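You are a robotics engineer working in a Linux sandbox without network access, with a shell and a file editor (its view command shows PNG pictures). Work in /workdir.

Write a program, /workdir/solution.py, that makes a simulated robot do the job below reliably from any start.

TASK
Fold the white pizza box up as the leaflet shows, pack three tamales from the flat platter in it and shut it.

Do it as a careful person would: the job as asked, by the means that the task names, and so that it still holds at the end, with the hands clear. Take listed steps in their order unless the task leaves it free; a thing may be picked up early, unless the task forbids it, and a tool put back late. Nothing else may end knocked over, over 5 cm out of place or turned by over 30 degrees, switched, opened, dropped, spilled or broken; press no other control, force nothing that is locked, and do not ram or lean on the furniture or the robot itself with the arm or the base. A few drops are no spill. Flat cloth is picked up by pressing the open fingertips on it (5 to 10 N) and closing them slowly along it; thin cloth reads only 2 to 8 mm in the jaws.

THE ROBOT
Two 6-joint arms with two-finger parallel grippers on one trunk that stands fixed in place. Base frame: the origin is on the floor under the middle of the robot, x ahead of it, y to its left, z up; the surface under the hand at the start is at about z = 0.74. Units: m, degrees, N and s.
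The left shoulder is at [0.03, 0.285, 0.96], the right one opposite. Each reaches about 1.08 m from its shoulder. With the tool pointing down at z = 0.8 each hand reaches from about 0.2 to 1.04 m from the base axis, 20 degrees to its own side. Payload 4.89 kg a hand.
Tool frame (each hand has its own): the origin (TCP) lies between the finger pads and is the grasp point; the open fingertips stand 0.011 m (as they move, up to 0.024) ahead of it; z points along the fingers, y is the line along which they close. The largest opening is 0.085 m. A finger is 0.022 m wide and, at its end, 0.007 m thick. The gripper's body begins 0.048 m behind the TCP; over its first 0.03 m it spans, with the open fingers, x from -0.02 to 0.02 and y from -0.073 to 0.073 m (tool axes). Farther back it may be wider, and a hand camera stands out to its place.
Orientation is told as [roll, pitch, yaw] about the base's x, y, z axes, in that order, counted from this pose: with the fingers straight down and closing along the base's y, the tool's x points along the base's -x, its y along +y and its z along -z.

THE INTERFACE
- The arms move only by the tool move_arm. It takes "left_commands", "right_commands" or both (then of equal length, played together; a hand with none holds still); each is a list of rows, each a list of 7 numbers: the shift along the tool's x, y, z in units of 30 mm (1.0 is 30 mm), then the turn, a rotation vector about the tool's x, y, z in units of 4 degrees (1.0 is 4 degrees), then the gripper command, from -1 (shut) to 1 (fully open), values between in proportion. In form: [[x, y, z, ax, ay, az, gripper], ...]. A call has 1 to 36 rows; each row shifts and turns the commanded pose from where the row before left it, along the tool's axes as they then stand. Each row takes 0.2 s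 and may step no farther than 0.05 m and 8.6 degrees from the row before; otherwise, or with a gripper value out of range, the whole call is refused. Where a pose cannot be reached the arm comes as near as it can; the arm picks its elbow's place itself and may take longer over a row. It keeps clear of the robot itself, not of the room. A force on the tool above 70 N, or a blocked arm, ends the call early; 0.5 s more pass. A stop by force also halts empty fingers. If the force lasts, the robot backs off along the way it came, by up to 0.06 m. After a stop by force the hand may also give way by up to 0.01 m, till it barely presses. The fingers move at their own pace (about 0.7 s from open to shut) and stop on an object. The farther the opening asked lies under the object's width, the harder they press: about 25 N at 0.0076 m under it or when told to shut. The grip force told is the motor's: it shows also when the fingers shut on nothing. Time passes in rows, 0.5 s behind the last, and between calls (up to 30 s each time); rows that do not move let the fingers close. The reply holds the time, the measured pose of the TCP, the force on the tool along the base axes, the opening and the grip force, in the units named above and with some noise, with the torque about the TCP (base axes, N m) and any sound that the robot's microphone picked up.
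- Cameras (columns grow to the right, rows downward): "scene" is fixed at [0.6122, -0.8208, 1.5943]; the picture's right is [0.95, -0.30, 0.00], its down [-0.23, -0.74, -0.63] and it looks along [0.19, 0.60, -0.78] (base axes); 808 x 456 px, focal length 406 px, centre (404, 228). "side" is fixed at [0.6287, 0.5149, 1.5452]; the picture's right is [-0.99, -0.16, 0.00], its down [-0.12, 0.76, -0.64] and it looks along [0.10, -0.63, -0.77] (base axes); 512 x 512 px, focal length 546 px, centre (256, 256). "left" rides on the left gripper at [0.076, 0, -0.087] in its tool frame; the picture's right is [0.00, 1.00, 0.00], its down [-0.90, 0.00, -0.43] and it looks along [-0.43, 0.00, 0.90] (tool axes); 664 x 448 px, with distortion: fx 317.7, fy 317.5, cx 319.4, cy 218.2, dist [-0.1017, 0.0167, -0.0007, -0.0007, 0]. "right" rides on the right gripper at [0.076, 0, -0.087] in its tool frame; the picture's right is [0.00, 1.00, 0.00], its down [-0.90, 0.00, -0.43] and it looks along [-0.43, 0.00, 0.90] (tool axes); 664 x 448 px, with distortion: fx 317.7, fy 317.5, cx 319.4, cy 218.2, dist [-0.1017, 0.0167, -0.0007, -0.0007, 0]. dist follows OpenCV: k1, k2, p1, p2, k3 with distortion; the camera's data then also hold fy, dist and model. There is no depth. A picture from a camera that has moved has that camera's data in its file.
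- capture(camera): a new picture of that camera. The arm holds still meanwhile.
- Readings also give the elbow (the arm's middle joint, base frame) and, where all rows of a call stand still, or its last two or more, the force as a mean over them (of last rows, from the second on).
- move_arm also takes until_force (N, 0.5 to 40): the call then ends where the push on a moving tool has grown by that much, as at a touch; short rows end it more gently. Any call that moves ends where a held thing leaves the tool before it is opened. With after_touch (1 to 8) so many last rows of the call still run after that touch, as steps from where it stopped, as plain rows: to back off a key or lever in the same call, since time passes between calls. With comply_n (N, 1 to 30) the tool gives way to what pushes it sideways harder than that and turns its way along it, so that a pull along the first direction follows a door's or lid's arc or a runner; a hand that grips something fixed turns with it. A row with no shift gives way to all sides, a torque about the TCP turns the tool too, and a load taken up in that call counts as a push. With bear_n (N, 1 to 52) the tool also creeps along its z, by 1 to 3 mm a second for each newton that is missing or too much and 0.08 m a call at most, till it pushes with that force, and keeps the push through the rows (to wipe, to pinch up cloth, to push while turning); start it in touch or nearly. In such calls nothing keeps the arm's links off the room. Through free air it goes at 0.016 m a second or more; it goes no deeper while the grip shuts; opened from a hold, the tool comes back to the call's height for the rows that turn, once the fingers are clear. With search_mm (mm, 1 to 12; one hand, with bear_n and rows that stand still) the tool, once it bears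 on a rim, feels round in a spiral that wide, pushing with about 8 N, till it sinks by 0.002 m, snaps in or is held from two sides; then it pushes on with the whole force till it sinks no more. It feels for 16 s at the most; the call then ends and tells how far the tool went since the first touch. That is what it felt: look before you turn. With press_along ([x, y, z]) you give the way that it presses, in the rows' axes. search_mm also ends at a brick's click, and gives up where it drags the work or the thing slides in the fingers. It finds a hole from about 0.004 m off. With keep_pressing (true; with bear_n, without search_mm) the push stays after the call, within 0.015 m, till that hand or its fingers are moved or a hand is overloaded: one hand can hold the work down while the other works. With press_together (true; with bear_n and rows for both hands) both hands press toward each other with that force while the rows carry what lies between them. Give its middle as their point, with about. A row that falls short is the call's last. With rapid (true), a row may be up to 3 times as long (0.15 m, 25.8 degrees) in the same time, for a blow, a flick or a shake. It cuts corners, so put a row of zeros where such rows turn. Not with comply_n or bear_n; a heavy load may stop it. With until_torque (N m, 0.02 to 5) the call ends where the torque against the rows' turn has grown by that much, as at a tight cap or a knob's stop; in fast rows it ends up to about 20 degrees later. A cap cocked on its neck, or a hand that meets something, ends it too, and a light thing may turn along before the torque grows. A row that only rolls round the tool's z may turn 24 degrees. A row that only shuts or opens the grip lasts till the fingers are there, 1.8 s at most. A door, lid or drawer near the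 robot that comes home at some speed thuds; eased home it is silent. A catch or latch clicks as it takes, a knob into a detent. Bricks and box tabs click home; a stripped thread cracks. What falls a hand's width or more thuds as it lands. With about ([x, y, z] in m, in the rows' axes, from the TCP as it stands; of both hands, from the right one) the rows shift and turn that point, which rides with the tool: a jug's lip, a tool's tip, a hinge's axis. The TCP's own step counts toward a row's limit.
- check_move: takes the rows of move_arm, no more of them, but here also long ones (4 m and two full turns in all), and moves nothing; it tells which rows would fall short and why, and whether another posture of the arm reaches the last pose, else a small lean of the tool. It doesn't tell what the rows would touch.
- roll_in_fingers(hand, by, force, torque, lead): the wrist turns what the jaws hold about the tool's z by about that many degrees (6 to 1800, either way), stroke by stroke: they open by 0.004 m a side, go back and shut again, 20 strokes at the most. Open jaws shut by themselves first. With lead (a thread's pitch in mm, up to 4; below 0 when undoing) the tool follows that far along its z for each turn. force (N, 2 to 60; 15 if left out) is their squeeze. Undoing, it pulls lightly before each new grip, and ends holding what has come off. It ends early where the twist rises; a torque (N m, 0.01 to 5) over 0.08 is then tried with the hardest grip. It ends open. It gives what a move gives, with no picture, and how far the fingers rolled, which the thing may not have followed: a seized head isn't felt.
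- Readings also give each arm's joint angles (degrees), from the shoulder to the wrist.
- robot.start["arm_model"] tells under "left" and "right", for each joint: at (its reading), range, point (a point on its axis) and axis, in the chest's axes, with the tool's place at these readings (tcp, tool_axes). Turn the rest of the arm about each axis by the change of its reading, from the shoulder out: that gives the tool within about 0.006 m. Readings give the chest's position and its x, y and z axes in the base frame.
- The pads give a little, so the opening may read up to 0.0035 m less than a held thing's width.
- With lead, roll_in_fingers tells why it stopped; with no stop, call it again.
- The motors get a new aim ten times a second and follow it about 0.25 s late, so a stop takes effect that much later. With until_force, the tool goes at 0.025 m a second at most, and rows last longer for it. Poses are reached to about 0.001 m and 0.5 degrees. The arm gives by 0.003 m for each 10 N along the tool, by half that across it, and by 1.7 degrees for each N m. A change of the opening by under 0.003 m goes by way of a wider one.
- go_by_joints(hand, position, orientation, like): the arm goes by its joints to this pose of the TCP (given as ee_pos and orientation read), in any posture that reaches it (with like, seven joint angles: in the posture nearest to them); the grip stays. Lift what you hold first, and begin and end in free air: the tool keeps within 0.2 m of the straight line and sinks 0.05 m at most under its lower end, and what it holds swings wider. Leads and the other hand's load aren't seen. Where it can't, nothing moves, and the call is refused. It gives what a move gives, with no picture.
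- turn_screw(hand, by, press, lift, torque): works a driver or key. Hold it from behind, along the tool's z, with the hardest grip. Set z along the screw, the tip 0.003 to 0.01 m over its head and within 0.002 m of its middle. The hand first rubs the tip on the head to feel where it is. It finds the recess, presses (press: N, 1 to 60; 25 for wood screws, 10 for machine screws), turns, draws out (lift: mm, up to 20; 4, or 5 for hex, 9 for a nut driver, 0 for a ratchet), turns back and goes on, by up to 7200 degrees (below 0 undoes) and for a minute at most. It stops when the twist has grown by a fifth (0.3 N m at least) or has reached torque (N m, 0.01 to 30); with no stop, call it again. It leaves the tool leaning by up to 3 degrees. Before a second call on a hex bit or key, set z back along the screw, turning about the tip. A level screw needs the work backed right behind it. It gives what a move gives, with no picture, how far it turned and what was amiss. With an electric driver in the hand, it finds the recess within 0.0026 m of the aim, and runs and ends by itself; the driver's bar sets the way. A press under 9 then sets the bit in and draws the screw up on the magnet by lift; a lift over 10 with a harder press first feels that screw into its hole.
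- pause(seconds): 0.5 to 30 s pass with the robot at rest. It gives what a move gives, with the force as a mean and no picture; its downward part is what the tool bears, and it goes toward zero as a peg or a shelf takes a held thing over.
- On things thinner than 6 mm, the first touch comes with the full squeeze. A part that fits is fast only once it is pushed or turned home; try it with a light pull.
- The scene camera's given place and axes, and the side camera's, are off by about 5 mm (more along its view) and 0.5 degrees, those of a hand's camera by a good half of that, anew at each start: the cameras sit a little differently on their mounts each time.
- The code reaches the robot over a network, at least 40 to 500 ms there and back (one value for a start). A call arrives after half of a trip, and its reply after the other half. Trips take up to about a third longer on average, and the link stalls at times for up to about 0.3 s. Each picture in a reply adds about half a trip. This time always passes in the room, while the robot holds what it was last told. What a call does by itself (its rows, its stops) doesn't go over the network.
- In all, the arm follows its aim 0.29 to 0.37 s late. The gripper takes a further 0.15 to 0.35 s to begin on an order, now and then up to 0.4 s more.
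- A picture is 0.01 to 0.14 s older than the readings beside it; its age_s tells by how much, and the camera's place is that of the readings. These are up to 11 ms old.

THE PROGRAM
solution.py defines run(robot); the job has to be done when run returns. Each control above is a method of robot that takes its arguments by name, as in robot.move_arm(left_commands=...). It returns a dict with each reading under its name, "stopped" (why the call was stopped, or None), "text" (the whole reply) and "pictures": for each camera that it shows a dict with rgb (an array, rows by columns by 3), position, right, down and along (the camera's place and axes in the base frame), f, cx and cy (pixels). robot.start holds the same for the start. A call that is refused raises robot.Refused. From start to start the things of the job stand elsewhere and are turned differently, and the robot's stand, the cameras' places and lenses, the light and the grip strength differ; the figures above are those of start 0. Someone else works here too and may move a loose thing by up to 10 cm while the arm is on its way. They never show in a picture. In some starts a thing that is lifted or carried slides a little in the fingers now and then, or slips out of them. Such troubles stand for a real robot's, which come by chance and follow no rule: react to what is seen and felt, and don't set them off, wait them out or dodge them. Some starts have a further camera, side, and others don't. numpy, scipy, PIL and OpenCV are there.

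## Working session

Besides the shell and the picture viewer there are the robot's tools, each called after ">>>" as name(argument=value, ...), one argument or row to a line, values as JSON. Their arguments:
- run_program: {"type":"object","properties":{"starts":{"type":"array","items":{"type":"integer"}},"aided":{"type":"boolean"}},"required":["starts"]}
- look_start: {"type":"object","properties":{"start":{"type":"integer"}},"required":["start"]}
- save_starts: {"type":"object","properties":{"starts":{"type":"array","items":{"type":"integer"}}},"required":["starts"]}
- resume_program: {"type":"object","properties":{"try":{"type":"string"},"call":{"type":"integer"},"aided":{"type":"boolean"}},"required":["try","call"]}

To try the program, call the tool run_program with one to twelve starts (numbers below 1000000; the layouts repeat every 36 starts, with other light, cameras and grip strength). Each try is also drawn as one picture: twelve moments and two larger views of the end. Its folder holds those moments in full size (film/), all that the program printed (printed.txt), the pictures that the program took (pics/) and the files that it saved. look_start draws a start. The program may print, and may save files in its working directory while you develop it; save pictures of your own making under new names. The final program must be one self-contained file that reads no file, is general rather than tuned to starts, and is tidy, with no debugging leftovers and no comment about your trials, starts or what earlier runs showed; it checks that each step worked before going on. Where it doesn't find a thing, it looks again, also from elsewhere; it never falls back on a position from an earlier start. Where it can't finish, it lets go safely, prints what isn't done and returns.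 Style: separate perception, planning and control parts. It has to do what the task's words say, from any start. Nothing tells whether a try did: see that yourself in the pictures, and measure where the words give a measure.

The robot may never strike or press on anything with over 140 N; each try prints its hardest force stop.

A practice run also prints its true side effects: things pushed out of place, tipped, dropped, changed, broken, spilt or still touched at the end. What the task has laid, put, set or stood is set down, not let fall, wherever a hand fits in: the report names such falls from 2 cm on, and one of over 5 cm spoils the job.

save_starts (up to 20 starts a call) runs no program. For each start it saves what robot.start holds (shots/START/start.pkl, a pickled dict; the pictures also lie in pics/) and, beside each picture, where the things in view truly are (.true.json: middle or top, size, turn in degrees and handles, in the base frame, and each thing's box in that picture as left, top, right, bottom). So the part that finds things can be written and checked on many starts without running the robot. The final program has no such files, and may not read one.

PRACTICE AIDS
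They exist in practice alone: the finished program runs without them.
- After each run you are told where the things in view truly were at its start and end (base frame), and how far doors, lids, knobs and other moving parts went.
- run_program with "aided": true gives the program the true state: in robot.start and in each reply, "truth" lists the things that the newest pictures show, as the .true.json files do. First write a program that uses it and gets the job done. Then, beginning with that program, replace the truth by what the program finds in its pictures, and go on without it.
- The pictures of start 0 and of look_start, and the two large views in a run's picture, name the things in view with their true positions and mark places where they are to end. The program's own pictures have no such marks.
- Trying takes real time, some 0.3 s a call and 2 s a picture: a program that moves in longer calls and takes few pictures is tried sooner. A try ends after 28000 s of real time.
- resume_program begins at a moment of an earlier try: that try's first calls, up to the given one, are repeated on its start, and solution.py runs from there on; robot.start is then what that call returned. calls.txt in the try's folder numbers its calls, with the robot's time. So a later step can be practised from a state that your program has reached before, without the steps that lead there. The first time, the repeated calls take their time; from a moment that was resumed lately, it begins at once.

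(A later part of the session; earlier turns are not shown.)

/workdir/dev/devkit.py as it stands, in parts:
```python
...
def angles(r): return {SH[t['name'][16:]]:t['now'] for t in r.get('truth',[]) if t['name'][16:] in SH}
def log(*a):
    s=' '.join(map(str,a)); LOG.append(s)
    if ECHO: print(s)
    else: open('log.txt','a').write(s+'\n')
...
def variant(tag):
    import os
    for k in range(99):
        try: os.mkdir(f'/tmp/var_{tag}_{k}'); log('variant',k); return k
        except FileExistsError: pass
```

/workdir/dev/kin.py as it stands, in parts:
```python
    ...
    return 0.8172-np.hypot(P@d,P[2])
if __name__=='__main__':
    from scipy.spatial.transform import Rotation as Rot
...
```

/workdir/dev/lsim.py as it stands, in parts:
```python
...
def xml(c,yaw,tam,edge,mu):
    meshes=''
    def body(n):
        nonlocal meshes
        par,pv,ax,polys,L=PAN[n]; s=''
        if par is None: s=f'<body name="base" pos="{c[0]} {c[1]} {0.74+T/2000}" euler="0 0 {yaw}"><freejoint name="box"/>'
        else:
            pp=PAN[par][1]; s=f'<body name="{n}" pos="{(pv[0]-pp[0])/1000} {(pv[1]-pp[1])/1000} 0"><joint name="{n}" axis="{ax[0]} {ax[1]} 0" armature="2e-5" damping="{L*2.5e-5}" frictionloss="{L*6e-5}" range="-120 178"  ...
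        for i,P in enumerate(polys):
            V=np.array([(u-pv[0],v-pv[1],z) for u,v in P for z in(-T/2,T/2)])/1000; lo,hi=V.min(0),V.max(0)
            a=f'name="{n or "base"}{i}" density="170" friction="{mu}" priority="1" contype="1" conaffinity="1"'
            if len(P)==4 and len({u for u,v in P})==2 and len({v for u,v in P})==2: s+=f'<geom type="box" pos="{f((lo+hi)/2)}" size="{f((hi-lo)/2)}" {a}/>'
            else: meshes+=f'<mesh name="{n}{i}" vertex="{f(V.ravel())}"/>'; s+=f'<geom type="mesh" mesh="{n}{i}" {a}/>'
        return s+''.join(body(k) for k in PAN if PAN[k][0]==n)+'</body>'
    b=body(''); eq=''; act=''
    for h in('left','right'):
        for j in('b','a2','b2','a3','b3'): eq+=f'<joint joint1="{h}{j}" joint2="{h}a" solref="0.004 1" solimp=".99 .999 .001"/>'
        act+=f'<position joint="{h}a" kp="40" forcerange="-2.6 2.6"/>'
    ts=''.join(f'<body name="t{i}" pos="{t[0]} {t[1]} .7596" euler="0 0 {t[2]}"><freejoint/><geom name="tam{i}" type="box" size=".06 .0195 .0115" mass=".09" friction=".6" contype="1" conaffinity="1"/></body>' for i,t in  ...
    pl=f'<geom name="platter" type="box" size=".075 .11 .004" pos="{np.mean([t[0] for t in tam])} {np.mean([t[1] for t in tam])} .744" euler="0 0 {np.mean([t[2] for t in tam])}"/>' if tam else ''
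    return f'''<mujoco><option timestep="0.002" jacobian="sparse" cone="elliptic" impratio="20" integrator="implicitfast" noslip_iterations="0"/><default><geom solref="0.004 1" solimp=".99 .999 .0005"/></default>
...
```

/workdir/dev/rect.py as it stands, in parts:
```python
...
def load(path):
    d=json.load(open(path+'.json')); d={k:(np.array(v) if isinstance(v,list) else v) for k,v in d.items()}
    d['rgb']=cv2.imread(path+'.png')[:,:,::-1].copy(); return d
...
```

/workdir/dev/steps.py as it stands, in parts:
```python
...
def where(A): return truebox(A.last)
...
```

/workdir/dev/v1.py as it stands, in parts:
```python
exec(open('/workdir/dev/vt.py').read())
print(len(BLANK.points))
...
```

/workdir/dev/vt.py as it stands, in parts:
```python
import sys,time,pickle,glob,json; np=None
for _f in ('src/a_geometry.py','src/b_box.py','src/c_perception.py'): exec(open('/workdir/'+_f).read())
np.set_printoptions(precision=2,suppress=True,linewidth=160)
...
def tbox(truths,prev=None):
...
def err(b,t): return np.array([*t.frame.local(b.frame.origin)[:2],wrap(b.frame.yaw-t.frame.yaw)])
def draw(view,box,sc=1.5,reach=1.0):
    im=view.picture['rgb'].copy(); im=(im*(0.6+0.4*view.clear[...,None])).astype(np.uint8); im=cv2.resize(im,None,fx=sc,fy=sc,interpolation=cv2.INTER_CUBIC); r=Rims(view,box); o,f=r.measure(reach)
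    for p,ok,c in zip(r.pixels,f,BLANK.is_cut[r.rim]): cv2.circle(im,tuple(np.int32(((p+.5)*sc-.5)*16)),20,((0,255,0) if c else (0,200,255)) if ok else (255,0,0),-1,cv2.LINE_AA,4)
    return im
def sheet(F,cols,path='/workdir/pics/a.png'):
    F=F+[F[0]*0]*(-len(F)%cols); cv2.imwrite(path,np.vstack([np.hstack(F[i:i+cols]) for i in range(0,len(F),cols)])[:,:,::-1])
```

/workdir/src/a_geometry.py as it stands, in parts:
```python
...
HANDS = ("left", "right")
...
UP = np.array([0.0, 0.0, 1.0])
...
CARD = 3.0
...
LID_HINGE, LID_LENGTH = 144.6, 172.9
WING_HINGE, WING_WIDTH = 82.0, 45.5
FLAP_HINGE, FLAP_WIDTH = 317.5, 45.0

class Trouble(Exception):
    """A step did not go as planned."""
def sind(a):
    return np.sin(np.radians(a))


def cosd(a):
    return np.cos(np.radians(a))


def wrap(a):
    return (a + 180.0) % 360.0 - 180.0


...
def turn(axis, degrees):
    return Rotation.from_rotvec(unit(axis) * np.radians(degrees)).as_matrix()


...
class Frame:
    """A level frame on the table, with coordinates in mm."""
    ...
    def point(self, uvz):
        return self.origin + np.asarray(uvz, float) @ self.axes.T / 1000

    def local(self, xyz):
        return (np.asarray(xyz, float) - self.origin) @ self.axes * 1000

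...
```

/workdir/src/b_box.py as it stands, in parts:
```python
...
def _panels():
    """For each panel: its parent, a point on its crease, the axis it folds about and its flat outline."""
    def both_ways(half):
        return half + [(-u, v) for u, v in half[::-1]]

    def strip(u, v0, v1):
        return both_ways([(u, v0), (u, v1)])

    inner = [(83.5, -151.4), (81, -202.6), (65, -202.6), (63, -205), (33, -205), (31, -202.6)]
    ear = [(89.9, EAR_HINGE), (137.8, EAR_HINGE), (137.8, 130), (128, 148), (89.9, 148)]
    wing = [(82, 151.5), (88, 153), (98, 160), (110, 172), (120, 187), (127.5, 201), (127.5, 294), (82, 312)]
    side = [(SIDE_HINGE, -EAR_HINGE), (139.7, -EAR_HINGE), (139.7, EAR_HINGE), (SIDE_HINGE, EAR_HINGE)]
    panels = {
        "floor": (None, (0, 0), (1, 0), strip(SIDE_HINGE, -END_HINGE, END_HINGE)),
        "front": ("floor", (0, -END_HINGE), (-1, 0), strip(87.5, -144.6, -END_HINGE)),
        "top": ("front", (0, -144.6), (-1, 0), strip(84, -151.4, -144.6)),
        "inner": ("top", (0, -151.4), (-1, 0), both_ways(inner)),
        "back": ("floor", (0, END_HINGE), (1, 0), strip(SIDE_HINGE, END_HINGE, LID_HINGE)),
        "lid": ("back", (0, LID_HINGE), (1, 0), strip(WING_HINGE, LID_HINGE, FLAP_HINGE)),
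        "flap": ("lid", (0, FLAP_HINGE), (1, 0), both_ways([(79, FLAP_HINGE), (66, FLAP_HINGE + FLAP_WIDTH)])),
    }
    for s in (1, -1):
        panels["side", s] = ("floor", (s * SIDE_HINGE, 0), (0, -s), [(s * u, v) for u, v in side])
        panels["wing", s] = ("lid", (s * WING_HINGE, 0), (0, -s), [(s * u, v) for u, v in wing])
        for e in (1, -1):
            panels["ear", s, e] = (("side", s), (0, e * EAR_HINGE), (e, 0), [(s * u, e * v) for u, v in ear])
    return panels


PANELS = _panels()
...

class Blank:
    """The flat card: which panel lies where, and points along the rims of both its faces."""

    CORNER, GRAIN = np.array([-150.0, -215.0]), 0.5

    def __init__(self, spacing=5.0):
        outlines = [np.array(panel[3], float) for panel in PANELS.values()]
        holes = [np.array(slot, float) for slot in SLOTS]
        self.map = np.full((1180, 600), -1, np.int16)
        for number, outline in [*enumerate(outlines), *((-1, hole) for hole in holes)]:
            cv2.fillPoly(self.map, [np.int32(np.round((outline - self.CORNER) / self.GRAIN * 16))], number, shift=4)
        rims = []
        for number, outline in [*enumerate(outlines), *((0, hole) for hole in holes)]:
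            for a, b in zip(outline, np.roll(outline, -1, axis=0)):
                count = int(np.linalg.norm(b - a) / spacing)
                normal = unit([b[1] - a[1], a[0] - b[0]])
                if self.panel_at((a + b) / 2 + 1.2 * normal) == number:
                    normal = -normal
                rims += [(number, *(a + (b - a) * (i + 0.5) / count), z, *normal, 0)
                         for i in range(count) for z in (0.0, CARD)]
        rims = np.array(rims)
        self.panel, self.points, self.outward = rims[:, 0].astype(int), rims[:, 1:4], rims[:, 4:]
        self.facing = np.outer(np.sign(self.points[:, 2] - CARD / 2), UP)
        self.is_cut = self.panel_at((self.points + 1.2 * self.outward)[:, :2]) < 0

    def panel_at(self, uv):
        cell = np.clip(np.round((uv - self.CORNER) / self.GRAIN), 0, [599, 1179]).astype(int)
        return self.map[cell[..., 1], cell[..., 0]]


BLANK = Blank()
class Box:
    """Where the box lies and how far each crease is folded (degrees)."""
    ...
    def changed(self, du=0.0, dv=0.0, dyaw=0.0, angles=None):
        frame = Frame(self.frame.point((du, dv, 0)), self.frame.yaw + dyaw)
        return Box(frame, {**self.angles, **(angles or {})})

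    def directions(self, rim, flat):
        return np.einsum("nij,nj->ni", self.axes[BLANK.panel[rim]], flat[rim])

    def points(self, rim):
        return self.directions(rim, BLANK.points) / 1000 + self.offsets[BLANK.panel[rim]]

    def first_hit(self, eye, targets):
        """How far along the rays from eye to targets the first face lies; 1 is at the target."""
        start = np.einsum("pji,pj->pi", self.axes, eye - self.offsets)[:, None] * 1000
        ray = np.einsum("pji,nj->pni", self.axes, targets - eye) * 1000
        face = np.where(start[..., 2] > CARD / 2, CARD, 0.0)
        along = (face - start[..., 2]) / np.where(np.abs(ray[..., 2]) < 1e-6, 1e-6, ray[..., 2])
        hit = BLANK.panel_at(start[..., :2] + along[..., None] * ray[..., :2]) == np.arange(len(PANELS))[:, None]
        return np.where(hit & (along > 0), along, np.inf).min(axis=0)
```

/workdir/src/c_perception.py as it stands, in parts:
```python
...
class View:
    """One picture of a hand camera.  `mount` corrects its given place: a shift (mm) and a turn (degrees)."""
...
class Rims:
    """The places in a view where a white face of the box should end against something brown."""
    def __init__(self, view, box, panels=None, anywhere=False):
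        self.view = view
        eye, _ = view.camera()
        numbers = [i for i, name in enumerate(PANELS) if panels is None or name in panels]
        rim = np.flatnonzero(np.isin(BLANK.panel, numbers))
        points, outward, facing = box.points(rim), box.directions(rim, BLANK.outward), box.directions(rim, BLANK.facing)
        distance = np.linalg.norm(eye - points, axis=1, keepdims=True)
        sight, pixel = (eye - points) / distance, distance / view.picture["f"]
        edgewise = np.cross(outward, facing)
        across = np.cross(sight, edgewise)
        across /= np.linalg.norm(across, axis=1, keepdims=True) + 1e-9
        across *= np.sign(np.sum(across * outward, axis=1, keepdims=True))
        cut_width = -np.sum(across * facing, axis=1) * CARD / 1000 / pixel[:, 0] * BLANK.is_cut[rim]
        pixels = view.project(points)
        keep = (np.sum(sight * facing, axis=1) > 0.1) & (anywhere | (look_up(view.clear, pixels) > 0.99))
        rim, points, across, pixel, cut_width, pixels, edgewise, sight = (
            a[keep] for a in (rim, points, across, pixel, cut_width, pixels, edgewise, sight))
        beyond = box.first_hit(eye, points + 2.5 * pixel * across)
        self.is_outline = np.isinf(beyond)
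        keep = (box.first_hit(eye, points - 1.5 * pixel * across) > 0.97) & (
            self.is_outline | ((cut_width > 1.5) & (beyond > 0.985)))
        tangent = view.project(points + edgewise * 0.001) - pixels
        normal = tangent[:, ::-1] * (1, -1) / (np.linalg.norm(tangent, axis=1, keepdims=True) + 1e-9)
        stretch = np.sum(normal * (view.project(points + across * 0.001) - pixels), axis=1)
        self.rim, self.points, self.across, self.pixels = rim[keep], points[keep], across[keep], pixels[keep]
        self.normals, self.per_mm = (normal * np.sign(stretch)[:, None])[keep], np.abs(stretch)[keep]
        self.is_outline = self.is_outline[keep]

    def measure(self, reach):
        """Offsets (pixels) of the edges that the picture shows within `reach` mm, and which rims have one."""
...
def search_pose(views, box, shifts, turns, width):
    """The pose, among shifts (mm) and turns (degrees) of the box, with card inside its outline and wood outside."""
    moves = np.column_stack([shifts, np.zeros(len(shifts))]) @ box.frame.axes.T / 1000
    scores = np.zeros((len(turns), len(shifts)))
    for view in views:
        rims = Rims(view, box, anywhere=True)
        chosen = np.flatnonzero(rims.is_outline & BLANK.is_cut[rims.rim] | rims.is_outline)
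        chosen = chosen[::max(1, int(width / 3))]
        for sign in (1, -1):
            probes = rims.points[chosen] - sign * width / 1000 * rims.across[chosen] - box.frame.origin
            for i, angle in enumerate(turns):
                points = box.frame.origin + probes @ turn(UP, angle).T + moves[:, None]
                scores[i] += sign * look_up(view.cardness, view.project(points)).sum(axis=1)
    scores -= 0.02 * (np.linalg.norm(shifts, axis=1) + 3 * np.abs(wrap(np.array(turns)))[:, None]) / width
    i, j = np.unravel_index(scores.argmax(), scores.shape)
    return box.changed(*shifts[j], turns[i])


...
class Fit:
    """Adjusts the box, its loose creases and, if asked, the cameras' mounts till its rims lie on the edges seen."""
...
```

```bash
cd /workdir; cat > dev/v2.py <<'E'
exec(open('/workdir/dev/vt.py').read())
def looks(run):
    out=[]; prev=None
    for f in sorted(glob.glob(f'/workdir/runs/{run}/look_*.pkl')):
        o=pickle.load(open(f,'rb')); tag=f.split('look_')[1][:-4]; prev=tbox([r['truth'] for c,p,r in o],prev)
        op={'rolled':(45,0),'locked':(40,0),'pick':(60,0),'place':(38,0),'placed':(45,0),'lid':(40,40),'lidup':(10,40)}.get(tag[3:],(0,0))
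        out.append((tag,o,prev,op))
    return out
if __name__=='__main__':
  RES=[]
  for run in sys.argv[1:]:
    L=looks(run); M={h:np.zeros(6) for h in HANDS}; mk=lambda l:[View(p,c,w,M[c]) for (c,p,r),w in zip(l[1],l[3])]
    g=Fit(mk(L[0])+mk(L[1]),L[0][2],calibrate=True,reaches=(8,5,3,2,1,1)); print(run,err(g.box,L[0][2]),M,g.share); F=[]
    for l in L:
        tag,o,T,op=l; V=mk(l); loose=[n for n,a in T.angles.items() if abs(a)>3]; t0=time.time()
        f=Fit(V,T.changed(2,-2,0.5),loose)
        if len(sys.argv)==2: print(tag,err(f.box,T),f.found,f'{f.share:.2f} {f.pose_doubt:.1f} {time.time()-t0:.2f}s',' '.join(f"{''.join(map(str,n)).replace('1','').replace(' ','')}:{f.box.angles[n]-T.angles[n]:.0f}" for n in loose if f.doubt[n]<3 and abs(f.box.angles[n]-T.angles[n])>1.5))
        if int(tag[:2]) in (6,8,11,14,21,30): F.append(draw(V[1 if int(tag[:2]) in (8,11) else 0],f.box,0.95))
        if f.pose_doubt<1:
          for v in V:
            r=Rims(v,f.box); of,fo=r.measure(3); RES.append(np.column_stack([r.rim,of/r.per_mm,r.per_mm,fo]))
    sheet(F,3)
  pickle.dump(np.vstack(RES),open('/tmp/res.pkl','wb'))
E
python3 dev/v2.py 028_start0
```

```text
028_start0 [ 0.36 -0.68 -0.04] {'left': array([-1.62, -0.23,  1.63, -0.18,  0.27,  0.01]), 'right': array([ 4.01,  0.97,  1.67,  0.14, -0.07, -0.05])} 0.8951612903225806
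01_dragged [ 0.4  -0.71 -0.03] 392 0.90 0.2 0.15s 
02_flank [ 0.26 -0.62  0.03] 388 0.89 0.2 0.12s 
03_lifted [ 0.6  -0.76 -0.29] 137 0.86 0.4 0.09s 
04_flank [ 0.7  -1.01 -0.19] 234 0.92 0.2 0.13s 
05_lifted [ 0.66 -0.89  0.04] 136 0.90 0.3 0.11s 
06_flanked [ 0.19 -0.87 -0.13] 301 0.96 0.3 0.15s 
07_ear [ 0.16 -0.81 -0.02] 356 0.91 0.3 0.16s 
08_eared [ 0.41 -0.78 -0.17] 247 0.93 0.4 0.14s 
09_ear [ 0.5  -0.78 -0.15] 319 0.92 0.4 0.15s 
10_eared [ 0.85 -0.99 -0.04] 254 0.97 0.6 0.15s 
11_front [ 0.64 -1.06  0.05] 221 0.98 0.5 0.12s 
12_raised [ 0.81 -0.93 -0.05] 68 0.79 1.3 0.13s top:-2
13_rolled [ 0.55  0.05 -0.49] 96 0.83 1.6 0.15s 
14_locked [ 0.52 -0.82 -0.01] 250 0.89 0.5 0.17s 
15_flank [ 0.98 -1.1   0.2 ] 212 0.80 0.5 0.14s 
16_lifted [-0.09 -2.81 -0.11] 83 0.71 1.0 0.13s 
17_flank [-0.88 -1.61 -0.36] 140 0.91 0.6 0.11s ear-:-2
18_lifted [-0.31 -2.06 -0.34] 95 0.86 0.9 0.10s 
19_flanked [ 0.09 -1.03 -0.15] 153 0.98 0.6 0.11s 
20_flap [ 0.69 -0.55 -0.07] 161 0.91 0.8 0.13s 
21_flapped [ 0.58 -0.41  0.  ] 152 0.93 0.9 0.13s 
22_pick [ 0.83 -0.61  0.04] 145 0.88 0.9 0.15s side:-4
23_place [ 0.34 -0.18 -0.05] 173 0.87 0.8 0.18s 
24_placed [-1.36 -0.08 -0.4 ] 210 0.88 0.7 0.16s front:-2 side:-2
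25_pick [ 0.2  -2.2  -0.12] 154 0.85 1.8 0.15s flap:-2
26_place [ 0.04 -0.63 -0.15] 219 0.85 0.8 0.18s ear--:-11
27_placed [ 0.26 -0.65 -0.14] 222 0.89 0.7 0.18s ear--:-11
28_pick [-0.27 -1.85 -0.18] 160 0.92 0.8 0.16s side-:-2
29_place [ 0.23 -0.99 -0.14] 231 0.83 0.6 0.19s ear--:-14
30_placed [ 0.68 -0.41 -0.1 ] 255 0.89 0.6 0.19s ear-:-13 ear--:-12
31_lid [ 0.51 -1.11  0.07] 155 0.57 0.8 0.18s 
32_lidup [-0.49  1.96  0.62] 136 0.52 1.0 0.16s front:-2 side:-5 ear-:-12
33_lid60 [ 0.52 -0.45  0.15] 138 0.69 1.0 0.19s front:-2 back:2 lid:-3 flap:3
34_tucked [ 0.23 -0.77 -0.2 ] 122 0.71 0.9 0.19s back:-3 lid:3
35_leftoff [ 0.47 -0.67 -0.  ] 119 0.71 1.3 0.20s front:-2 back:-3 lid:2
36_end [ 0.64 -0.69 -0.23] 153 0.72 1.0 0.20s ear-:16 ear--:-13
```

View /workdir/pics/a.png

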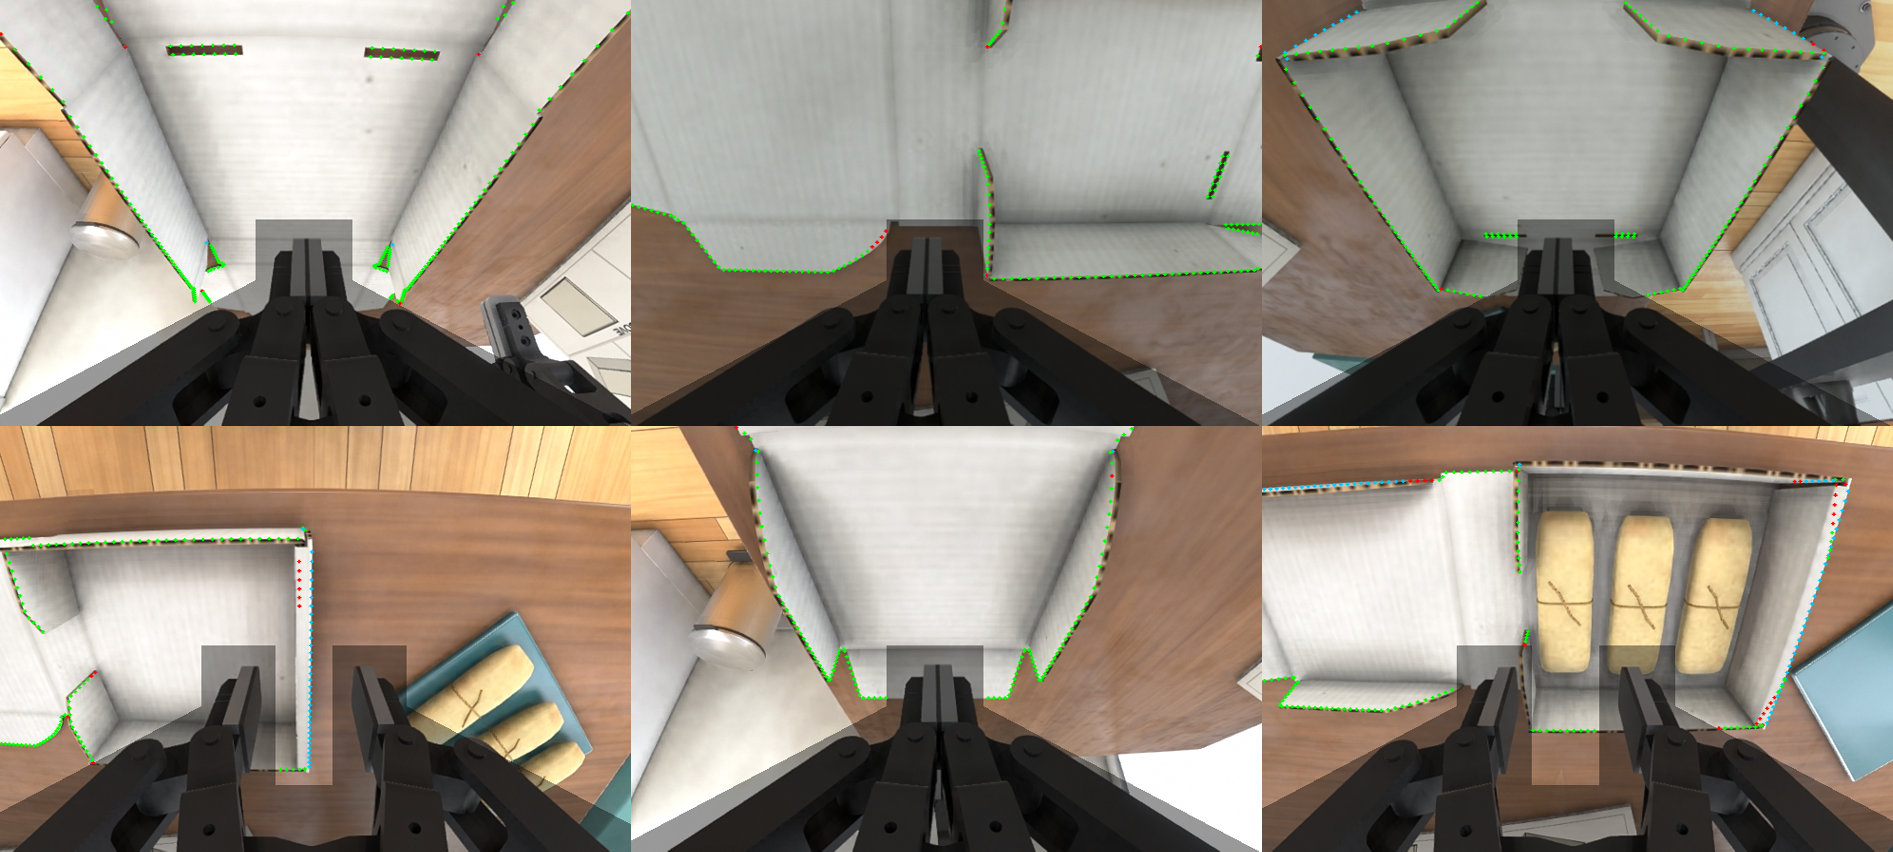

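```bash
cd /workdir; python3 - <<'E'
s=open('src/b_box.py').read()
s=s.replace('''        """How far along the rays from eye to targets the first face lies; 1 is at the target."""''','''        """The panel that each ray from eye to a target meets first (-1 for none), and how far past the target (mm)."""''')
s=s.replace('''        return np.where(hit & (along > 0), along, np.inf).min(axis=0)''','''        along = np.where(hit & (along > 0), along, np.inf)
        return np.where(hit.any(axis=0), along.argmin(axis=0), -1), (along.min(axis=0) - 1) * np.linalg.norm(ray[0], axis=1)''')
open('src/b_box.py','w').write(s)
s=open('src/c_perception.py').read()
s=s.replace('''        beyond = box.first_hit(eye, points + 2.5 * pixel * across)
        self.is_outline = np.isinf(beyond)
        keep = (box.first_hit(eye, points - 1.5 * pixel * across) > 0.97) & (
            self.is_outline | ((cut_width > 1.5) & (beyond > 0.985)))
''','''        inside, _ = box.first_hit(eye, points - 1.5 * pixel * across)
        _, beyond = box.first_hit(eye, points + 2.5 * pixel * across)
        self.is_outline = np.isinf(beyond)
        keep = (inside == BLANK.panel[rim]) & (self.is_outline | ((cut_width > 1.5) & (beyond > -1)))
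''')
s=s.replace("np.flatnonzero(rims.is_outline & BLANK.is_cut[rims.rim] | rims.is_outline)\n        chosen = chosen[::","np.flatnonzero(rims.is_outline)[::")
open('src/c_perception.py','w').write(s)
E
python3 dev/v2.py 028_start0 028_start36 028_start72 028_start108; cat > dev/v3.py <<'E'
exec(open('/workdir/dev/vt.py').read())
R=pickle.load(open('/tmp/res.pkl','rb')); R=R[(R[:,3]>0)&(R[:,2]>0.8)]; rim=R[:,0].astype(int); names=list(PANELS)
G={}
for k,r in zip(rim,R):
    n=names[BLANK.panel[k]]; n=n if isinstance(n,str) else n[0]; p=BLANK.points[k]; o=BLANK.outward[k]*[np.sign(p[0]),1,1]; v=p[1]
    if n in('ear','side'): o=o*[1,np.sign(v),1]; v=abs(v)
    key=(n,round(np.degrees(np.arctan2(o[1],o[0]))),bool(BLANK.is_cut[k]),'out' if p[2]==0 else 'in')
    G.setdefault(key,[]).append((abs(p[0]),v,r[1]))
for k in sorted(G):
    a=np.array(G[k])
    if len(a)>25:
        t=a[:,0] if np.ptp(a[:,0])>np.ptp(a[:,1]) else a[:,1]; lo,hi=t<=np.percentile(t,30),t>=np.percentile(t,70)
        print(k,len(a),a[:,:2].mean(0).round(0),f'{np.median(a[:,2]):.1f} ({np.median(a[lo,2]):.1f},{np.median(a[hi,2]):.1f})')
E
python3 dev/v3.py
```

```text
028_start0 [ 0.36 -0.67 -0.05] {'left': array([-1.62, -0.23,  1.62, -0.19,  0.27,  0.02]), 'right': array([ 3.99,  0.95,  1.65,  0.14, -0.07, -0.04])} 0.9252110977080821
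028_start36 [ 0.71  0.14 -0.03] {'left': array([-0.15,  1.1 , -2.72,  0.27,  0.01,  0.01]), 'right': array([ 1.86,  2.63, -4.71,  0.26,  0.06, -0.32])} 0.8850574712643678
028_start72 [ 0.27 -0.8   0.  ] {'left': array([ 0.91,  1.41, -5.41, -0.1 , -0.04,  0.18]), 'right': array([ 0.74,  2.7 , -0.47, -0.12, -0.07, -0.13])} 0.9165687426556992
028_start108 [ 0.49 -0.63 -0.01] {'left': array([-2.13,  2.48, -1.19, -0.19,  0.07, -0.21]), 'right': array([ 2.51, -0.87,  0.9 , -0.22, -0.09, -0.05])} 0.8640093786635404
('back', -90, False, 'out') 120 [41. 92.] -0.2 (-0.2,-0.3)
('back', 0, True, 'in') 1148 [ 86. 123.] 0.1 (0.1,0.1)
('back', 90, True, 'in') 166 [ 84. 145.] 0.8 (0.9,0.7)
('ear', -180, True, 'in') 427 [ 90. 118.] 0.1 (0.1,0.1)
('ear', -90, False, 'in') 46 [135.  88.] -0.7 (-0.7,-0.8)
('ear', -90, False, 'out') 333 [113.  88.] -0.0 (-0.0,-0.1)
('ear', 0, True, 'in') 1216 [138. 108.] 0.2 (0.2,0.1)
('ear', 0, True, 'out') 308 [138. 109.] 0.1 (0.1,-0.0)
('ear', 29, True, 'in') 438 [133. 139.] -0.1 (-0.2,-0.1)
('ear', 29, True, 'out') 154 [133. 139.] -0.1 (-0.2,-0.1)
('ear', 90, True, 'in') 518 [108. 148.] 0.3 (0.3,0.3)
('ear', 90, True, 'out') 262 [110. 148.] 0.2 (0.1,0.2)
('ear', 180, True, 'in') 319 [ 90. 114.] 0.1 (0.1,0.2)
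('ear', 180, True, 'out') 45 [ 90. 119.] 0.0 (-0.2,0.2)
('flap', 16, True, 'in') 1206 [ 72. 341.] -0.5 (-0.7,-0.2)
('flap', 16, True, 'out') 38 [ 75. 330.] -0.0 (-0.0,-0.0)
('flap', 90, True, 'in') 1393 [ 36. 362.] 0.1 (0.1,0.1)
('flap', 90, True, 'out') 41 [ 27. 362.] 0.0 (0.0,0.0)
('floor', -90, True, 'in') 715 [ 49. -83.] -0.1 (-0.1,-0.1)
('floor', 0, False, 'in') 38 [86. 20.] 0.6 (0.3,0.7)
('floor', 0, True, 'in') 43 [86. 43.] 1.0 (1.0,0.9)
('floor', 90, True, 'in') 710 [ 49. -87.] -0.0 (0.0,-0.0)
('front', -90, True, 'in') 65 [  85. -145.] 1.3 (1.3,1.3)
('front', 0, True, 'in') 428 [  88. -117.] 0.5 (0.5,0.3)
('front', 0, True, 'out') 190 [  88. -117.] 0.1 (-0.0,-0.2)
('front', 90, False, 'out') 368 [ 42. -92.] -0.1 (-0.1,-0.1)
('inner', -90, True, 'in') 600 [  40. -204.] 0.1 (-0.0,0.2)
('inner', -3, True, 'in') 504 [  82. -176.] 0.2 (0.1,0.3)
('lid', 0, False, 'in') 474 [ 82. 198.] 0.8 (-0.3,0.9)
('lid', 0, False, 'out') 37 [ 82. 242.] 0.0 (0.6,-0.1)
('lid', 0, True, 'in') 291 [ 82. 223.] 0.9 (0.6,1.1)
('lid', 90, True, 'in') 154 [ 79. 318.] 1.1 (1.1,1.1)
('side', -180, False, 'out') 214 [86. 42.] -0.4 (-0.4,-0.3)
('side', 0, True, 'in') 3826 [140.  44.] 0.1 (0.1,0.1)
('side', 0, True, 'out') 441 [140.  42.] 0.2 (0.1,0.2)
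('side', 90, False, 'in') 120 [123.  88.] 0.5 (0.5,0.4)
('side', 90, True, 'in') 67 [89. 88.] 1.1 (1.1,1.1)
('side', 180, False, 'out') 229 [86. 42.] -0.3 (-0.4,-0.2)
('top', -90, False, 'out') 46 [  41. -151.] 2.3 (2.2,2.3)
('top', 0, True, 'in') 50 [  84. -148.] -0.1 (-0.1,-0.1)
('top', 0, True, 'out') 35 [  84. -148.] 0.2 (0.2,0.2)
('top', 90, False, 'out') 952 [  40. -145.] 0.0 (0.0,0.0)
('wing', -76, True, 'in') 102 [ 85. 152.] 0.2 (0.2,0.2)
('wing', -55, True, 'in') 317 [ 93. 157.] 1.3 (1.2,1.4)
('wing', -45, True, 'in') 446 [104. 166.] 1.4 (1.6,1.2)
('wing', -34, True, 'in') 467 [115. 180.] 0.7 (0.7,0.6)
('wing', -28, True, 'in') 563 [124. 194.] 0.1 (0.2,-0.0)
('wing', 0, True, 'in') 3037 [128. 244.] -0.0 (-0.0,-0.0)
('wing', 68, True, 'in') 1361 [106. 302.] 0.1 (0.2,0.0)
```

```bash
cd /workdir; python3 - <<'E'
s=open('src/b_box.py').read()
s=s.replace("(98, 160), (110, 172), (120, 187)","(99, 159), (111, 171.2), (120.3, 186.8)").replace("(79, FLAP_HINGE), (66, FLAP","(78.2, FLAP_HINGE), (65.8, FLAP").replace("strip(WING_HINGE, LID_HINGE","strip(82.8, LID_HINGE").replace("strip(87.5,","strip(87.8,")
s=s.replace('''

class Blank:''','''

def hangs_on(name, others):
    """Whether a panel is one of the others or is carried by one of them."""
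    return name is not None and (name in others or hangs_on(PANELS[name][0], others))


class Blank:''')
open('src/b_box.py','w').write(s)
E
cat > src/c_perception.py <<'E'


# ====================================================================== perception

def look_up(image, pixels):
    """Interpolated values of an image at an array of pixels; 0 outside of it."""
    flat = pixels.reshape(-1, 2)
    padded = np.zeros((len(flat) // 1000 + 1, 1000, 2), np.float32)
    padded.reshape(-1, 2)[:len(flat)] = flat
    values = cv2.remap(image, padded, None, cv2.INTER_LINEAR)
    return values.reshape(-1, *image.shape[2:])[:len(flat)].reshape(pixels.shape[:-1] + image.shape[2:])


class Lens:
    """What is learnt about a hand camera: the error of its given place (mm, degrees) and its colour cast."""

    def __init__(self):
        self.error, self.tint = np.zeros(6), np.ones(3, np.float32)


class View:
    """One picture of a hand camera, with the hand's own fingers masked out."""

    def __init__(self, picture, lens, opening):
        self.picture, self.lens = picture, lens
        self.rgb = cv2.GaussianBlur(picture["rgb"].astype(np.float32), (0, 0), 0.8) / lens.tint
        rows, columns = np.indices(self.rgb.shape[:2])
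        x, y = np.abs(columns - picture["cx"]) / picture["f"], (rows - picture["cy"]) / picture["f"]
        fingers = (y > 0.04) & (x < 0.16 + 0.0045 * opening + 1.9 * np.maximum(0, y - 0.24))
        between = (y < 0.5) & (x < 0.0036 * opening - 0.05)
        self.clear = np.float32(~fingers | between)
        red, green, blue = cv2.split(self.rgb)
        self.paleness = blue - 0.75 * red
        card = (blue > 0.8 * red) & (green < 1.25 * red) & (green > 70)
        wood = (blue < 0.72 * red) & (red > 50)
        self.cardness = (np.float32(card) - wood) * self.clear

    def camera(self, nudge=0.0):
        error = self.lens.error + nudge
        axes = np.column_stack([self.picture[key] for key in ("right", "down", "along")])
        return (self.picture["position"] + axes @ error[:3] / 1000,
                axes @ Rotation.from_rotvec(error[3:], degrees=True).as_matrix())

    def project(self, points, nudge=0.0):
        eye, axes = self.camera(nudge)
        x, y, z = np.moveaxis((points - eye) @ axes, -1, 0)
        z = np.maximum(z, 1e-3)
        x, y = x / z, y / z
        r = np.minimum(x * x + y * y, 3.0)
        k1, k2, p1, p2, k3 = self.picture.get("dist", (0, 0, 0, 0, 0))
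        radial = 1 + r * (k1 + r * (k2 + r * k3))
        x, y = x * radial + 2 * p1 * x * y + p2 * (r + 2 * x * x), y * radial + 2 * p2 * x * y + p1 * (r + 2 * y * y)
        return np.stack([self.picture["cx"] + self.picture["f"] * x,
                         self.picture["cy"] + self.picture.get("fy", self.picture["f"]) * y], axis=-1)

    def colours(self, points):
        """Red, green and blue at points in the room; 0 where the view doesn't show them."""
        pixels = self.project(points)
        return np.moveaxis(look_up(self.rgb, pixels), -1, 0) * (look_up(self.clear, pixels) > 0.99)


class Rims:
    """The places in a view where a white face of the box should end against something brown."""

    def __init__(self, view, box, panels=PANELS, anywhere=False):
        self.view = view
        eye, _ = view.camera()
        rim = np.flatnonzero(np.isin(BLANK.panel, [i for i, name in enumerate(PANELS) if name in panels]))
        points, facing = box.points(rim), box.directions(rim, BLANK.facing)
        pixels = view.project(points)
        distance = np.linalg.norm(eye - points, axis=1, keepdims=True)
        sight, pixel = (eye - points) / distance, distance / view.picture["f"]
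        keep = (np.sum(sight * facing, axis=1) > 0.1) & (anywhere | (look_up(view.clear, pixels) > 0.99))
        rim, points, facing, pixels, sight, pixel = (a[keep] for a in (rim, points, facing, pixels, sight, pixel))
        edgewise = np.cross(box.directions(rim, BLANK.outward), facing)
        across = np.cross(sight, edgewise)
        across /= np.linalg.norm(across, axis=1, keepdims=True)
        cut_width = -np.sum(across * facing, axis=1) * CARD / 1000 / pixel[:, 0] * BLANK.is_cut[rim]
        inside, _ = box.first_hit(eye, points - 1.5 * pixel * across)
        _, beyond = box.first_hit(eye, points + 2.5 * pixel * across)
        keep = (inside == BLANK.panel[rim]) & (np.isinf(beyond) | ((cut_width > 1.5) & (beyond > -1)))
        self.rim, self.points, self.across, self.pixels = rim[keep], points[keep], across[keep], pixels[keep]
        self.is_outline = np.isinf(beyond[keep])
        tangent = view.project(self.points + edgewise[keep] * 0.001) - self.pixels
        normal = tangent[:, ::-1] * (1, -1) / (np.linalg.norm(tangent, axis=1, keepdims=True) + 1e-9)
        stretch = np.sum(normal * (view.project(self.points + self.across * 0.001) - self.pixels), axis=1)
        self.normals, self.per_mm = normal * np.sign(stretch)[:, None], np.abs(stretch)

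    def measure(self, reach):
        """Offsets (pixels) of the edges that the picture shows within `reach` mm, and which rims have one."""
        limit = (reach * self.per_mm + 1.0)[:, None]
        half = int(min(limit.max(initial=0), 40)) + 4
        steps = np.arange(-half, half + 1.0)
        pixels = self.pixels[:, None] + steps[:, None] * self.normals[:, None]
        pale, clear = look_up(self.view.paleness, pixels), look_up(self.view.clear, pixels) > 0.99
        drop = pale[:, :-2] - pale[:, 2:]
        before, middle, after, steps = drop[:, :-2], drop[:, 1:-1], drop[:, 2:], steps[2:-2]
        is_edge = ((middle > 7) & (middle >= before) & (middle > after) & (pale[:, :-4] > 0)
                   & (pale[:, 4:] < 0.5 * pale[:, :-4]) & clear[:, :-4] & clear[:, 4:] & (np.abs(steps) <= limit))
        merit = is_edge * np.minimum(middle, 30) * np.exp(-(steps / limit) ** 2)
        best = np.arange(len(merit)), merit.argmax(axis=1)
        bend = np.minimum(before[best] - 2 * middle[best] + after[best], -1e-6)
        return steps[best[1]] + np.clip((before[best] - after[best]) / (2 * bend), -1, 1), is_edge[best]


class Fit:
    """Adjusts the box, its loose creases and, if asked, the lenses till its rims lie on the edges seen."""

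    LENS_SPREAD = [3.0, 3.0, 3.0, 0.4, 0.4, 0.4]

    def __init__(self, views, box, loose=(), panels=PANELS, lenses=(), reaches=(7, 4, 2, 1)):
        self.views, self.box, self.panels, self.lenses = views, box, panels, list(lenses)
        self.loose = [name for name in loose if name in panels]
        for reach in reaches:
            self._adjust(reach)
        found = np.concatenate([Rims(view, self.box, panels).measure(0.7)[1] for view in views])
        self.found, self.share = found.sum(), found.sum() / (len(found) + 4)

    def _adjust(self, reach):
        box = self.box
        variants = [box.changed(*step) for step in np.eye(3) * 0.1]
        variants += [box.changed(angles={name: box.angles[name] + 0.1}) for name in self.loose]
        slopes, offsets, scales = [], [], []
        for view in self.views:
            rims = Rims(view, box, self.panels)
            offset, found = rims.measure(reach)
            moved = [view.project(variant.points(rims.rim)) for variant in variants]
            moved += [view.project(rims.points, nudge) if lens is view.lens else rims.pixels
                      for lens in self.lenses for nudge in np.eye(6) * 0.1]
            slope = np.sum((np.array(moved) - rims.pixels) * rims.normals, axis=2).T / 0.1
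            glare = np.ones(len(slope))
            slopes.append(np.column_stack([slope, glare])[found])
            offsets.append(offset[found])
            scales.append(np.hypot(0.5, rims.per_mm * np.where(BLANK.is_cut[rims.rim], 0.4, 1.2))[found])
        slope, offset, scale = np.vstack(slopes), np.concatenate(offsets), np.concatenate(scales)
        spread = np.array([8, 8, 4] + [8] * len(self.loose) + self.LENS_SPREAD * len(self.lenses) + [0.4])
        prior = np.concatenate([np.zeros(len(variants)), *(lens.error for lens in self.lenses), [0]])
        step = np.zeros(len(spread))
        for lenience in (3 * reach, reach, 1.5, 1.5):
            weight = 0.2 / (scale ** 2 + ((offset - slope @ step) / lenience) ** 2)
            information = slope.T @ (slope * weight[:, None]) + np.diag(spread ** -2.0)
            step = np.linalg.solve(information, slope.T @ (weight * offset) - prior / spread ** 2)
        doubt = np.sqrt(np.diag(np.linalg.inv(information)))
        self.doubt = np.linalg.norm(doubt[:3] * (1, 1, 2))
        self.box = box.changed(*step[:3], {name: box.angles[name] + d for name, d in zip(self.loose, step[3:])})
        for i, lens in enumerate(self.lenses):
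            lens.error = lens.error + step[len(variants) + 6 * i:][:6]


def search_pose(views, box, panels, reach, swing, step):
    """The pose within `reach` mm and `swing` degrees that has card inside the box's outline and wood outside."""
    line = np.arange(-(reach // step), reach // step + 1) * step
    shifts = np.array([(a, b, 0.0) for a in line for b in line if np.hypot(a, b) <= reach])
    turns = np.linspace(-swing, swing, 2 * int(swing / step * 2.5) + 1)
    moves = box.frame.point(shifts)[:, None]
    scores = -0.02 / step * (np.linalg.norm(shifts, axis=1) + 3 * np.abs(turns)[:, None])
    for view in views:
        rims = Rims(view, box, panels, anywhere=True)
        chosen = np.flatnonzero(rims.is_outline)[::max(1, step // 3)]
        for sign in (1, -1):
            probes = rims.points[chosen] - sign * step / 1000 * rims.across[chosen] - box.frame.origin
            for i, angle in enumerate(turns):
                scores[i] += sign * look_up(view.cardness, view.project(moves + probes @ turn(UP, angle).T)).sum(axis=1)
    i, j = np.unravel_index(scores.argmax(), scores.shape)
    return box.changed(*shifts[j, :2], turns[i])


def search_angle(views, box, name, low, high, panels):
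    """The box with one crease at the angle where the rims of these panels show best."""
    def support(candidate):
        return sum(np.sum(Rims(view, candidate, panels).measure(1.5)[1] - 0.4) for view in views)

    return max([box] + [box.changed(angles={name: angle}) for angle in np.arange(low, high, 4.0)], key=support)


def locate_box(views, box, loose=(), unsure=None, reach=130, swing=36):
    """Fits the box near where it is thought to be.  `unsure` gives ranges for creases that may stand anywhere."""
    unsure = unsure or {}
    sure = [name for name in PANELS if not hangs_on(name, unsure)]
    fit = Fit(views, box, loose, sure)
    for searches in ([(16, 4, 4)], [(reach, swing, 18), (24, 6, 6)]):
        if fit.share > 0.8 and fit.doubt < 2:
            break
        start = box
        for search in searches:
            start = search_pose(views, start, sure, *search)
        fit = max(fit, Fit(views, start, loose, sure), key=lambda f: f.found * f.share)
    if not unsure:
        return fit
    box = fit.box
    for name, (low, high) in unsure.items():
        box = search_angle(views, box, name, low, high, [name])
    return Fit(views, box, {*loose, *unsure}, reaches=(3, 2, 1))


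def learn_tint(view, box):
    """The white card tells a camera's colour cast."""
    spots = box.frame.point([(u, v, CARD) for u in range(-70, 71, 10) for v in range(-190, 350, 10)])
    colours = view.colours(spots).T
    colours = colours[(colours.min(axis=1) > 60) & (colours.max(axis=1) < 245)]
    if len(colours) > 30:
        view.lens.tint = view.lens.tint * np.float32(np.median(colours / colours[:, 1:2], axis=0))


def table_grid(height, x0, x1, y0, y1, step):
    x, y = np.meshgrid(np.arange(x0, x1, step), np.arange(y0, y1, step))
    return np.dstack([x, y, np.full_like(x, height)])


def find_table_edge(views, height):
    """The x at which the light floor gives way to the darker table top."""
    spots = table_grid(height, 0.4, 0.85, -0.5, 0.4, 0.002)[::3]
    steps = 0.0
    for view in views:
        red, green, blue = view.colours(spots)
        shade = np.where((red > 1.25 * blue) & (red > 40), np.log(green + 5), np.nan)
        steps = steps + np.nansum(np.clip(shade[:, :-4] - shade[:, 4:], -0.3, 0.3), axis=0)
    if steps.max() < 8:
        raise Trouble("the table's edge isn't seen")
    return spots[0, steps.argmax() + 2, 0]


def is_husk(red, green, blue):
    return (green > 0.76 * red) & (green < 1.02 * red) & (blue < 0.8 * green) & (red > 50)


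def find_platter(views, height, edge):
    """Points of the table that the platter, or a tamale, covers."""
    spots = table_grid(height + 0.008, edge + 0.015, 1.15, -0.55, 0.5, 0.004)
    covered = np.zeros(spots.shape[:2], np.uint8)
    for view in views:
        red, green, blue = view.colours(spots)
        covered |= (green > 1.2 * red) & (green > 35) | is_husk(red, green, blue)
    return spots[cv2.morphologyEx(covered, cv2.MORPH_OPEN, np.ones((5, 5), np.uint8)) > 0]


def find_tamales(views, height, edge, around=None):
    """Frames at the tamales in view, with u along their length; the clearest first."""
    bounds = (edge, 1.15, -0.7, 0.5) if around is None else np.add(np.repeat(around[:2], 2), (-0.2, 0.2, -0.2, 0.2))
    spots = table_grid(height + 0.017, *bounds, 0.002)
    votes = np.zeros(spots.shape[:2], np.float32)
    for view in views:
        red, green, blue = view.colours(spots)
        votes += np.where(is_husk(red, green, blue), 1.5, -1.0) * (green > 25)
    votes = np.sign(votes) * (spots[..., 0] > edge + 0.005)
    dy, dx = (np.indices((77, 77)) - 38) * 2.0
    yaws, scores = np.arange(0, 180, 7.5), []
    for yaw in yaws:
        along, across = np.abs(dx * cosd(yaw) + dy * sind(yaw)), np.abs(dy * cosd(yaw) - dx * sind(yaw))
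        outside = np.maximum(along - TAMALE[0] / 2, across - TAMALE[1] / 2)
        core, halo = outside < -3, (outside > 3) & (outside < 9)
        scores.append(cv2.filter2D(votes, -1, np.float32(core / core.sum() - halo / halo.sum()) / 2,
                                   borderType=cv2.BORDER_CONSTANT))
    score, best = np.max(scores, axis=0), np.argmax(scores, axis=0)
    found = []
    while score.max() > 0.55:
        peak = np.unravel_index(score.argmax(), score.shape)
        frame = Frame([*spots[peak][:2], height], yaws[best[peak]])
        for _ in range(2):
            husk = frame.local(spots[votes > 0])[:, :2]
            husk = husk[np.all(np.abs(husk) < np.array(TAMALE[:2]) / 2 + 6, axis=1)]
            (uu, uv), (_, vv) = np.cov(husk.T)
            frame = Frame(frame.point((*husk.mean(axis=0), 0)), frame.yaw + np.degrees(np.arctan2(2 * uv, uu - vv)) / 2)
        found.append(frame)
        score[np.all(np.abs(frame.local(spots)[..., :2]) < (85, 28), axis=-1)] = 0
        score[peak] = 0
    return found
E
grep -q TAMALE src/a_geometry.py || sed -i 's/^FLAP_HINGE, FLAP_WIDTH = 317.5, 45.0/&\nTAMALE = (120.0, 39.0, 23.0)/' src/a_geometry.py
cat > dev/v1.py <<'E'
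exec(open('/workdir/dev/vt.py').read())
LY=pickle.load(open('/workdir/dev/layouts.pkl','rb')); F=[]
for s in [1,2,3,4,5,6,7,8,9,10,11,29]:
    o=pickle.load(open(f'/workdir/runs/013_start{s}/survey.pkl','rb')); M={h:Lens() for h in HANDS}
    mk=lambda:[View(p,M[c],85) for c,p,r in o]; V=mk(); T=tbox([r['truth'] for c,p,r in o]); t0=time.time()
    f=locate_box(V[:2],Box(Frame([0.8,-0.12,0.74],180)),reach=290,swing=180); t1=time.time()
    for v in V[:2]: learn_tint(v,f.box)
    V=mk(); g=Fit(V,f.box,lenses=M.values(),reaches=(8,5,3,2,1,1)); t2=time.time()
    e=find_table_edge(V[:2],0.74); P=find_platter(V[:2],0.74,e); t3=time.time(); tm=find_tamales(V[:2],0.74,e); t4=time.time()
    te=[]
    for t in tm:
        k=min(LY[s]['tam'],key=lambda a:np.hypot(*(t.origin[:2]-a[:2]))); te.append(np.round([*t.local([*k[:2],0])[:2],wrap(2*(k[2]-t.yaw))/2]).astype(int).tolist())
    print(s,err(g.box,T),f'{f.share:.2f} {g.share:.2f} {e-LY[s]["edge"]:.3f}',M['left'].tint,M['right'].tint,te,np.diff([t0,t1,t2,t3,t4]))
    im=V[0].picture['rgb'].copy(); im2=V[1].picture['rgb'].copy()
    for v,i in ((V[0],im),(V[1],im2)):
        for p in v.project(P[::3]): cv2.circle(i,tuple(np.int32(p)),0,(255,0,255))
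    F.append(cv2.resize(im2 if s%2 else im,None,fx=.6,fy=.6,interpolation=cv2.INTER_AREA))
sheet(F,4)
E
python3 dev/v1.py
```

```text
1 [-0.15 -0.35 -0.05] 0.90 0.94 -0.002 [0.99 1.   0.98] [1.04 1.   0.95] [[-1, 1, 1], [0, 1, 0]] [1.45 0.8  0.04 1.41]
2 [-0.32 -0.27  0.1 ] 0.68 0.96 0.002 [1.01 1.   0.95] [0.97 1.   0.97] [[0, 2, 0], [-1, 2, 1], [-1, 2, 2], [142, -161, -40]] [1.76 0.61 0.02 0.87]
3 [ 0.25  1.61 -0.16] 0.50 0.92 0.002 [1.01 1.   0.98] [0.9  1.   1.04] [[1, 0, 2], [1, 0, 2], [1, 2, 3], [-107, 193, -65], [753, -146, 8], [-11, 129, -10]] [1.71 0.39 0.02 0.9 ]
4 [-0.45 -1.04  0.15] 0.79 0.95 0.002 [1.05 1.   0.95] [1.   1.   0.98] [[3, -2, -3], [2, -1, -2], [-3, -2, -6], [33, -138, 40]] [1.61 0.56 0.03 1.1 ]
5 [ 0.72 -0.38 -0.24] 0.51 0.95 -0.002 [0.98 1.   0.97] [1.04 1.   0.93] [[-1, 0, -2], [-2, -1, -2], [-5, 10, -4], [213, -768, 43], [834, -189, -80]] [1.61 0.32 0.02 1.  ]
6 [0.02 0.83 0.02] 0.72 0.94 0.002 [1.   1.   0.98] [0.93 1.   1.02] [[1, 0, 0], [0, 1, 1], [-1, 1, 3], [-174, 101, -34], [29, 89, 16], [801, -106, 40]] [1.48 0.44 0.03 1.21]
7 [ 0.48 -0.27  0.19] 0.52 0.94 0.000 [1.02 1.   0.96] [1.09 1.   0.92] [[-1, -1, 0], [2, -1, 0], [0, -1, -1], [22, 139, 24]] [1.57 0.53 0.03 1.45]
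8 [-0.47 -1.06 -0.13] 0.69 0.95 0.002 [0.96 1.   0.99] [1.02 1.   0.98] [[-3, -2, -2], [-4, -3, -2], [1, -2, 2], [-55, -135, 36]] [1.76 0.46 0.02 1.23]
9 [-0.58 -0.44 -0.02] 0.88 0.94 -0.004 [1.04 1.   0.93] [1.03 1.   0.94] [[-5, -1, -2], [-3, 1, -1], [-5, -1, -2], [-29, 125, 57]] [1.86 0.4  0.02 0.98]
10 [0.13 0.9  0.02] 0.83 0.94 0.004 [1.01 1.   1.01] [1.   1.   0.99] [[1, -1, 0], [1, -1, -1], [101, -161, 24], [-1, -4, -5], [51, -159, 25]] [1.86 0.52 0.03 1.23]
11 [0.08 0.56 0.  ] 0.77 0.94 0.000 [1.   1.   0.97] [0.99 1.   0.97] [[191, -116, -17], [0, 2, 1], [-2, 3, 2], [417, 118, 76], [1, 4, -3], [739, -131, 64], [-46, -107, 78]] [1.61 0.47 0.03 1.43]
29 [ 0.55 -0.02  0.18] 0.88 0.93 0.000 [0.98 1.   0.97] [0.99 1.   0.96] [[0, -2, 0], [-1, -2, 1], [0, -1, 1], [56, -152, -89], [762, -326, -19]] [1.5  0.52 0.03 1.2 ]
```

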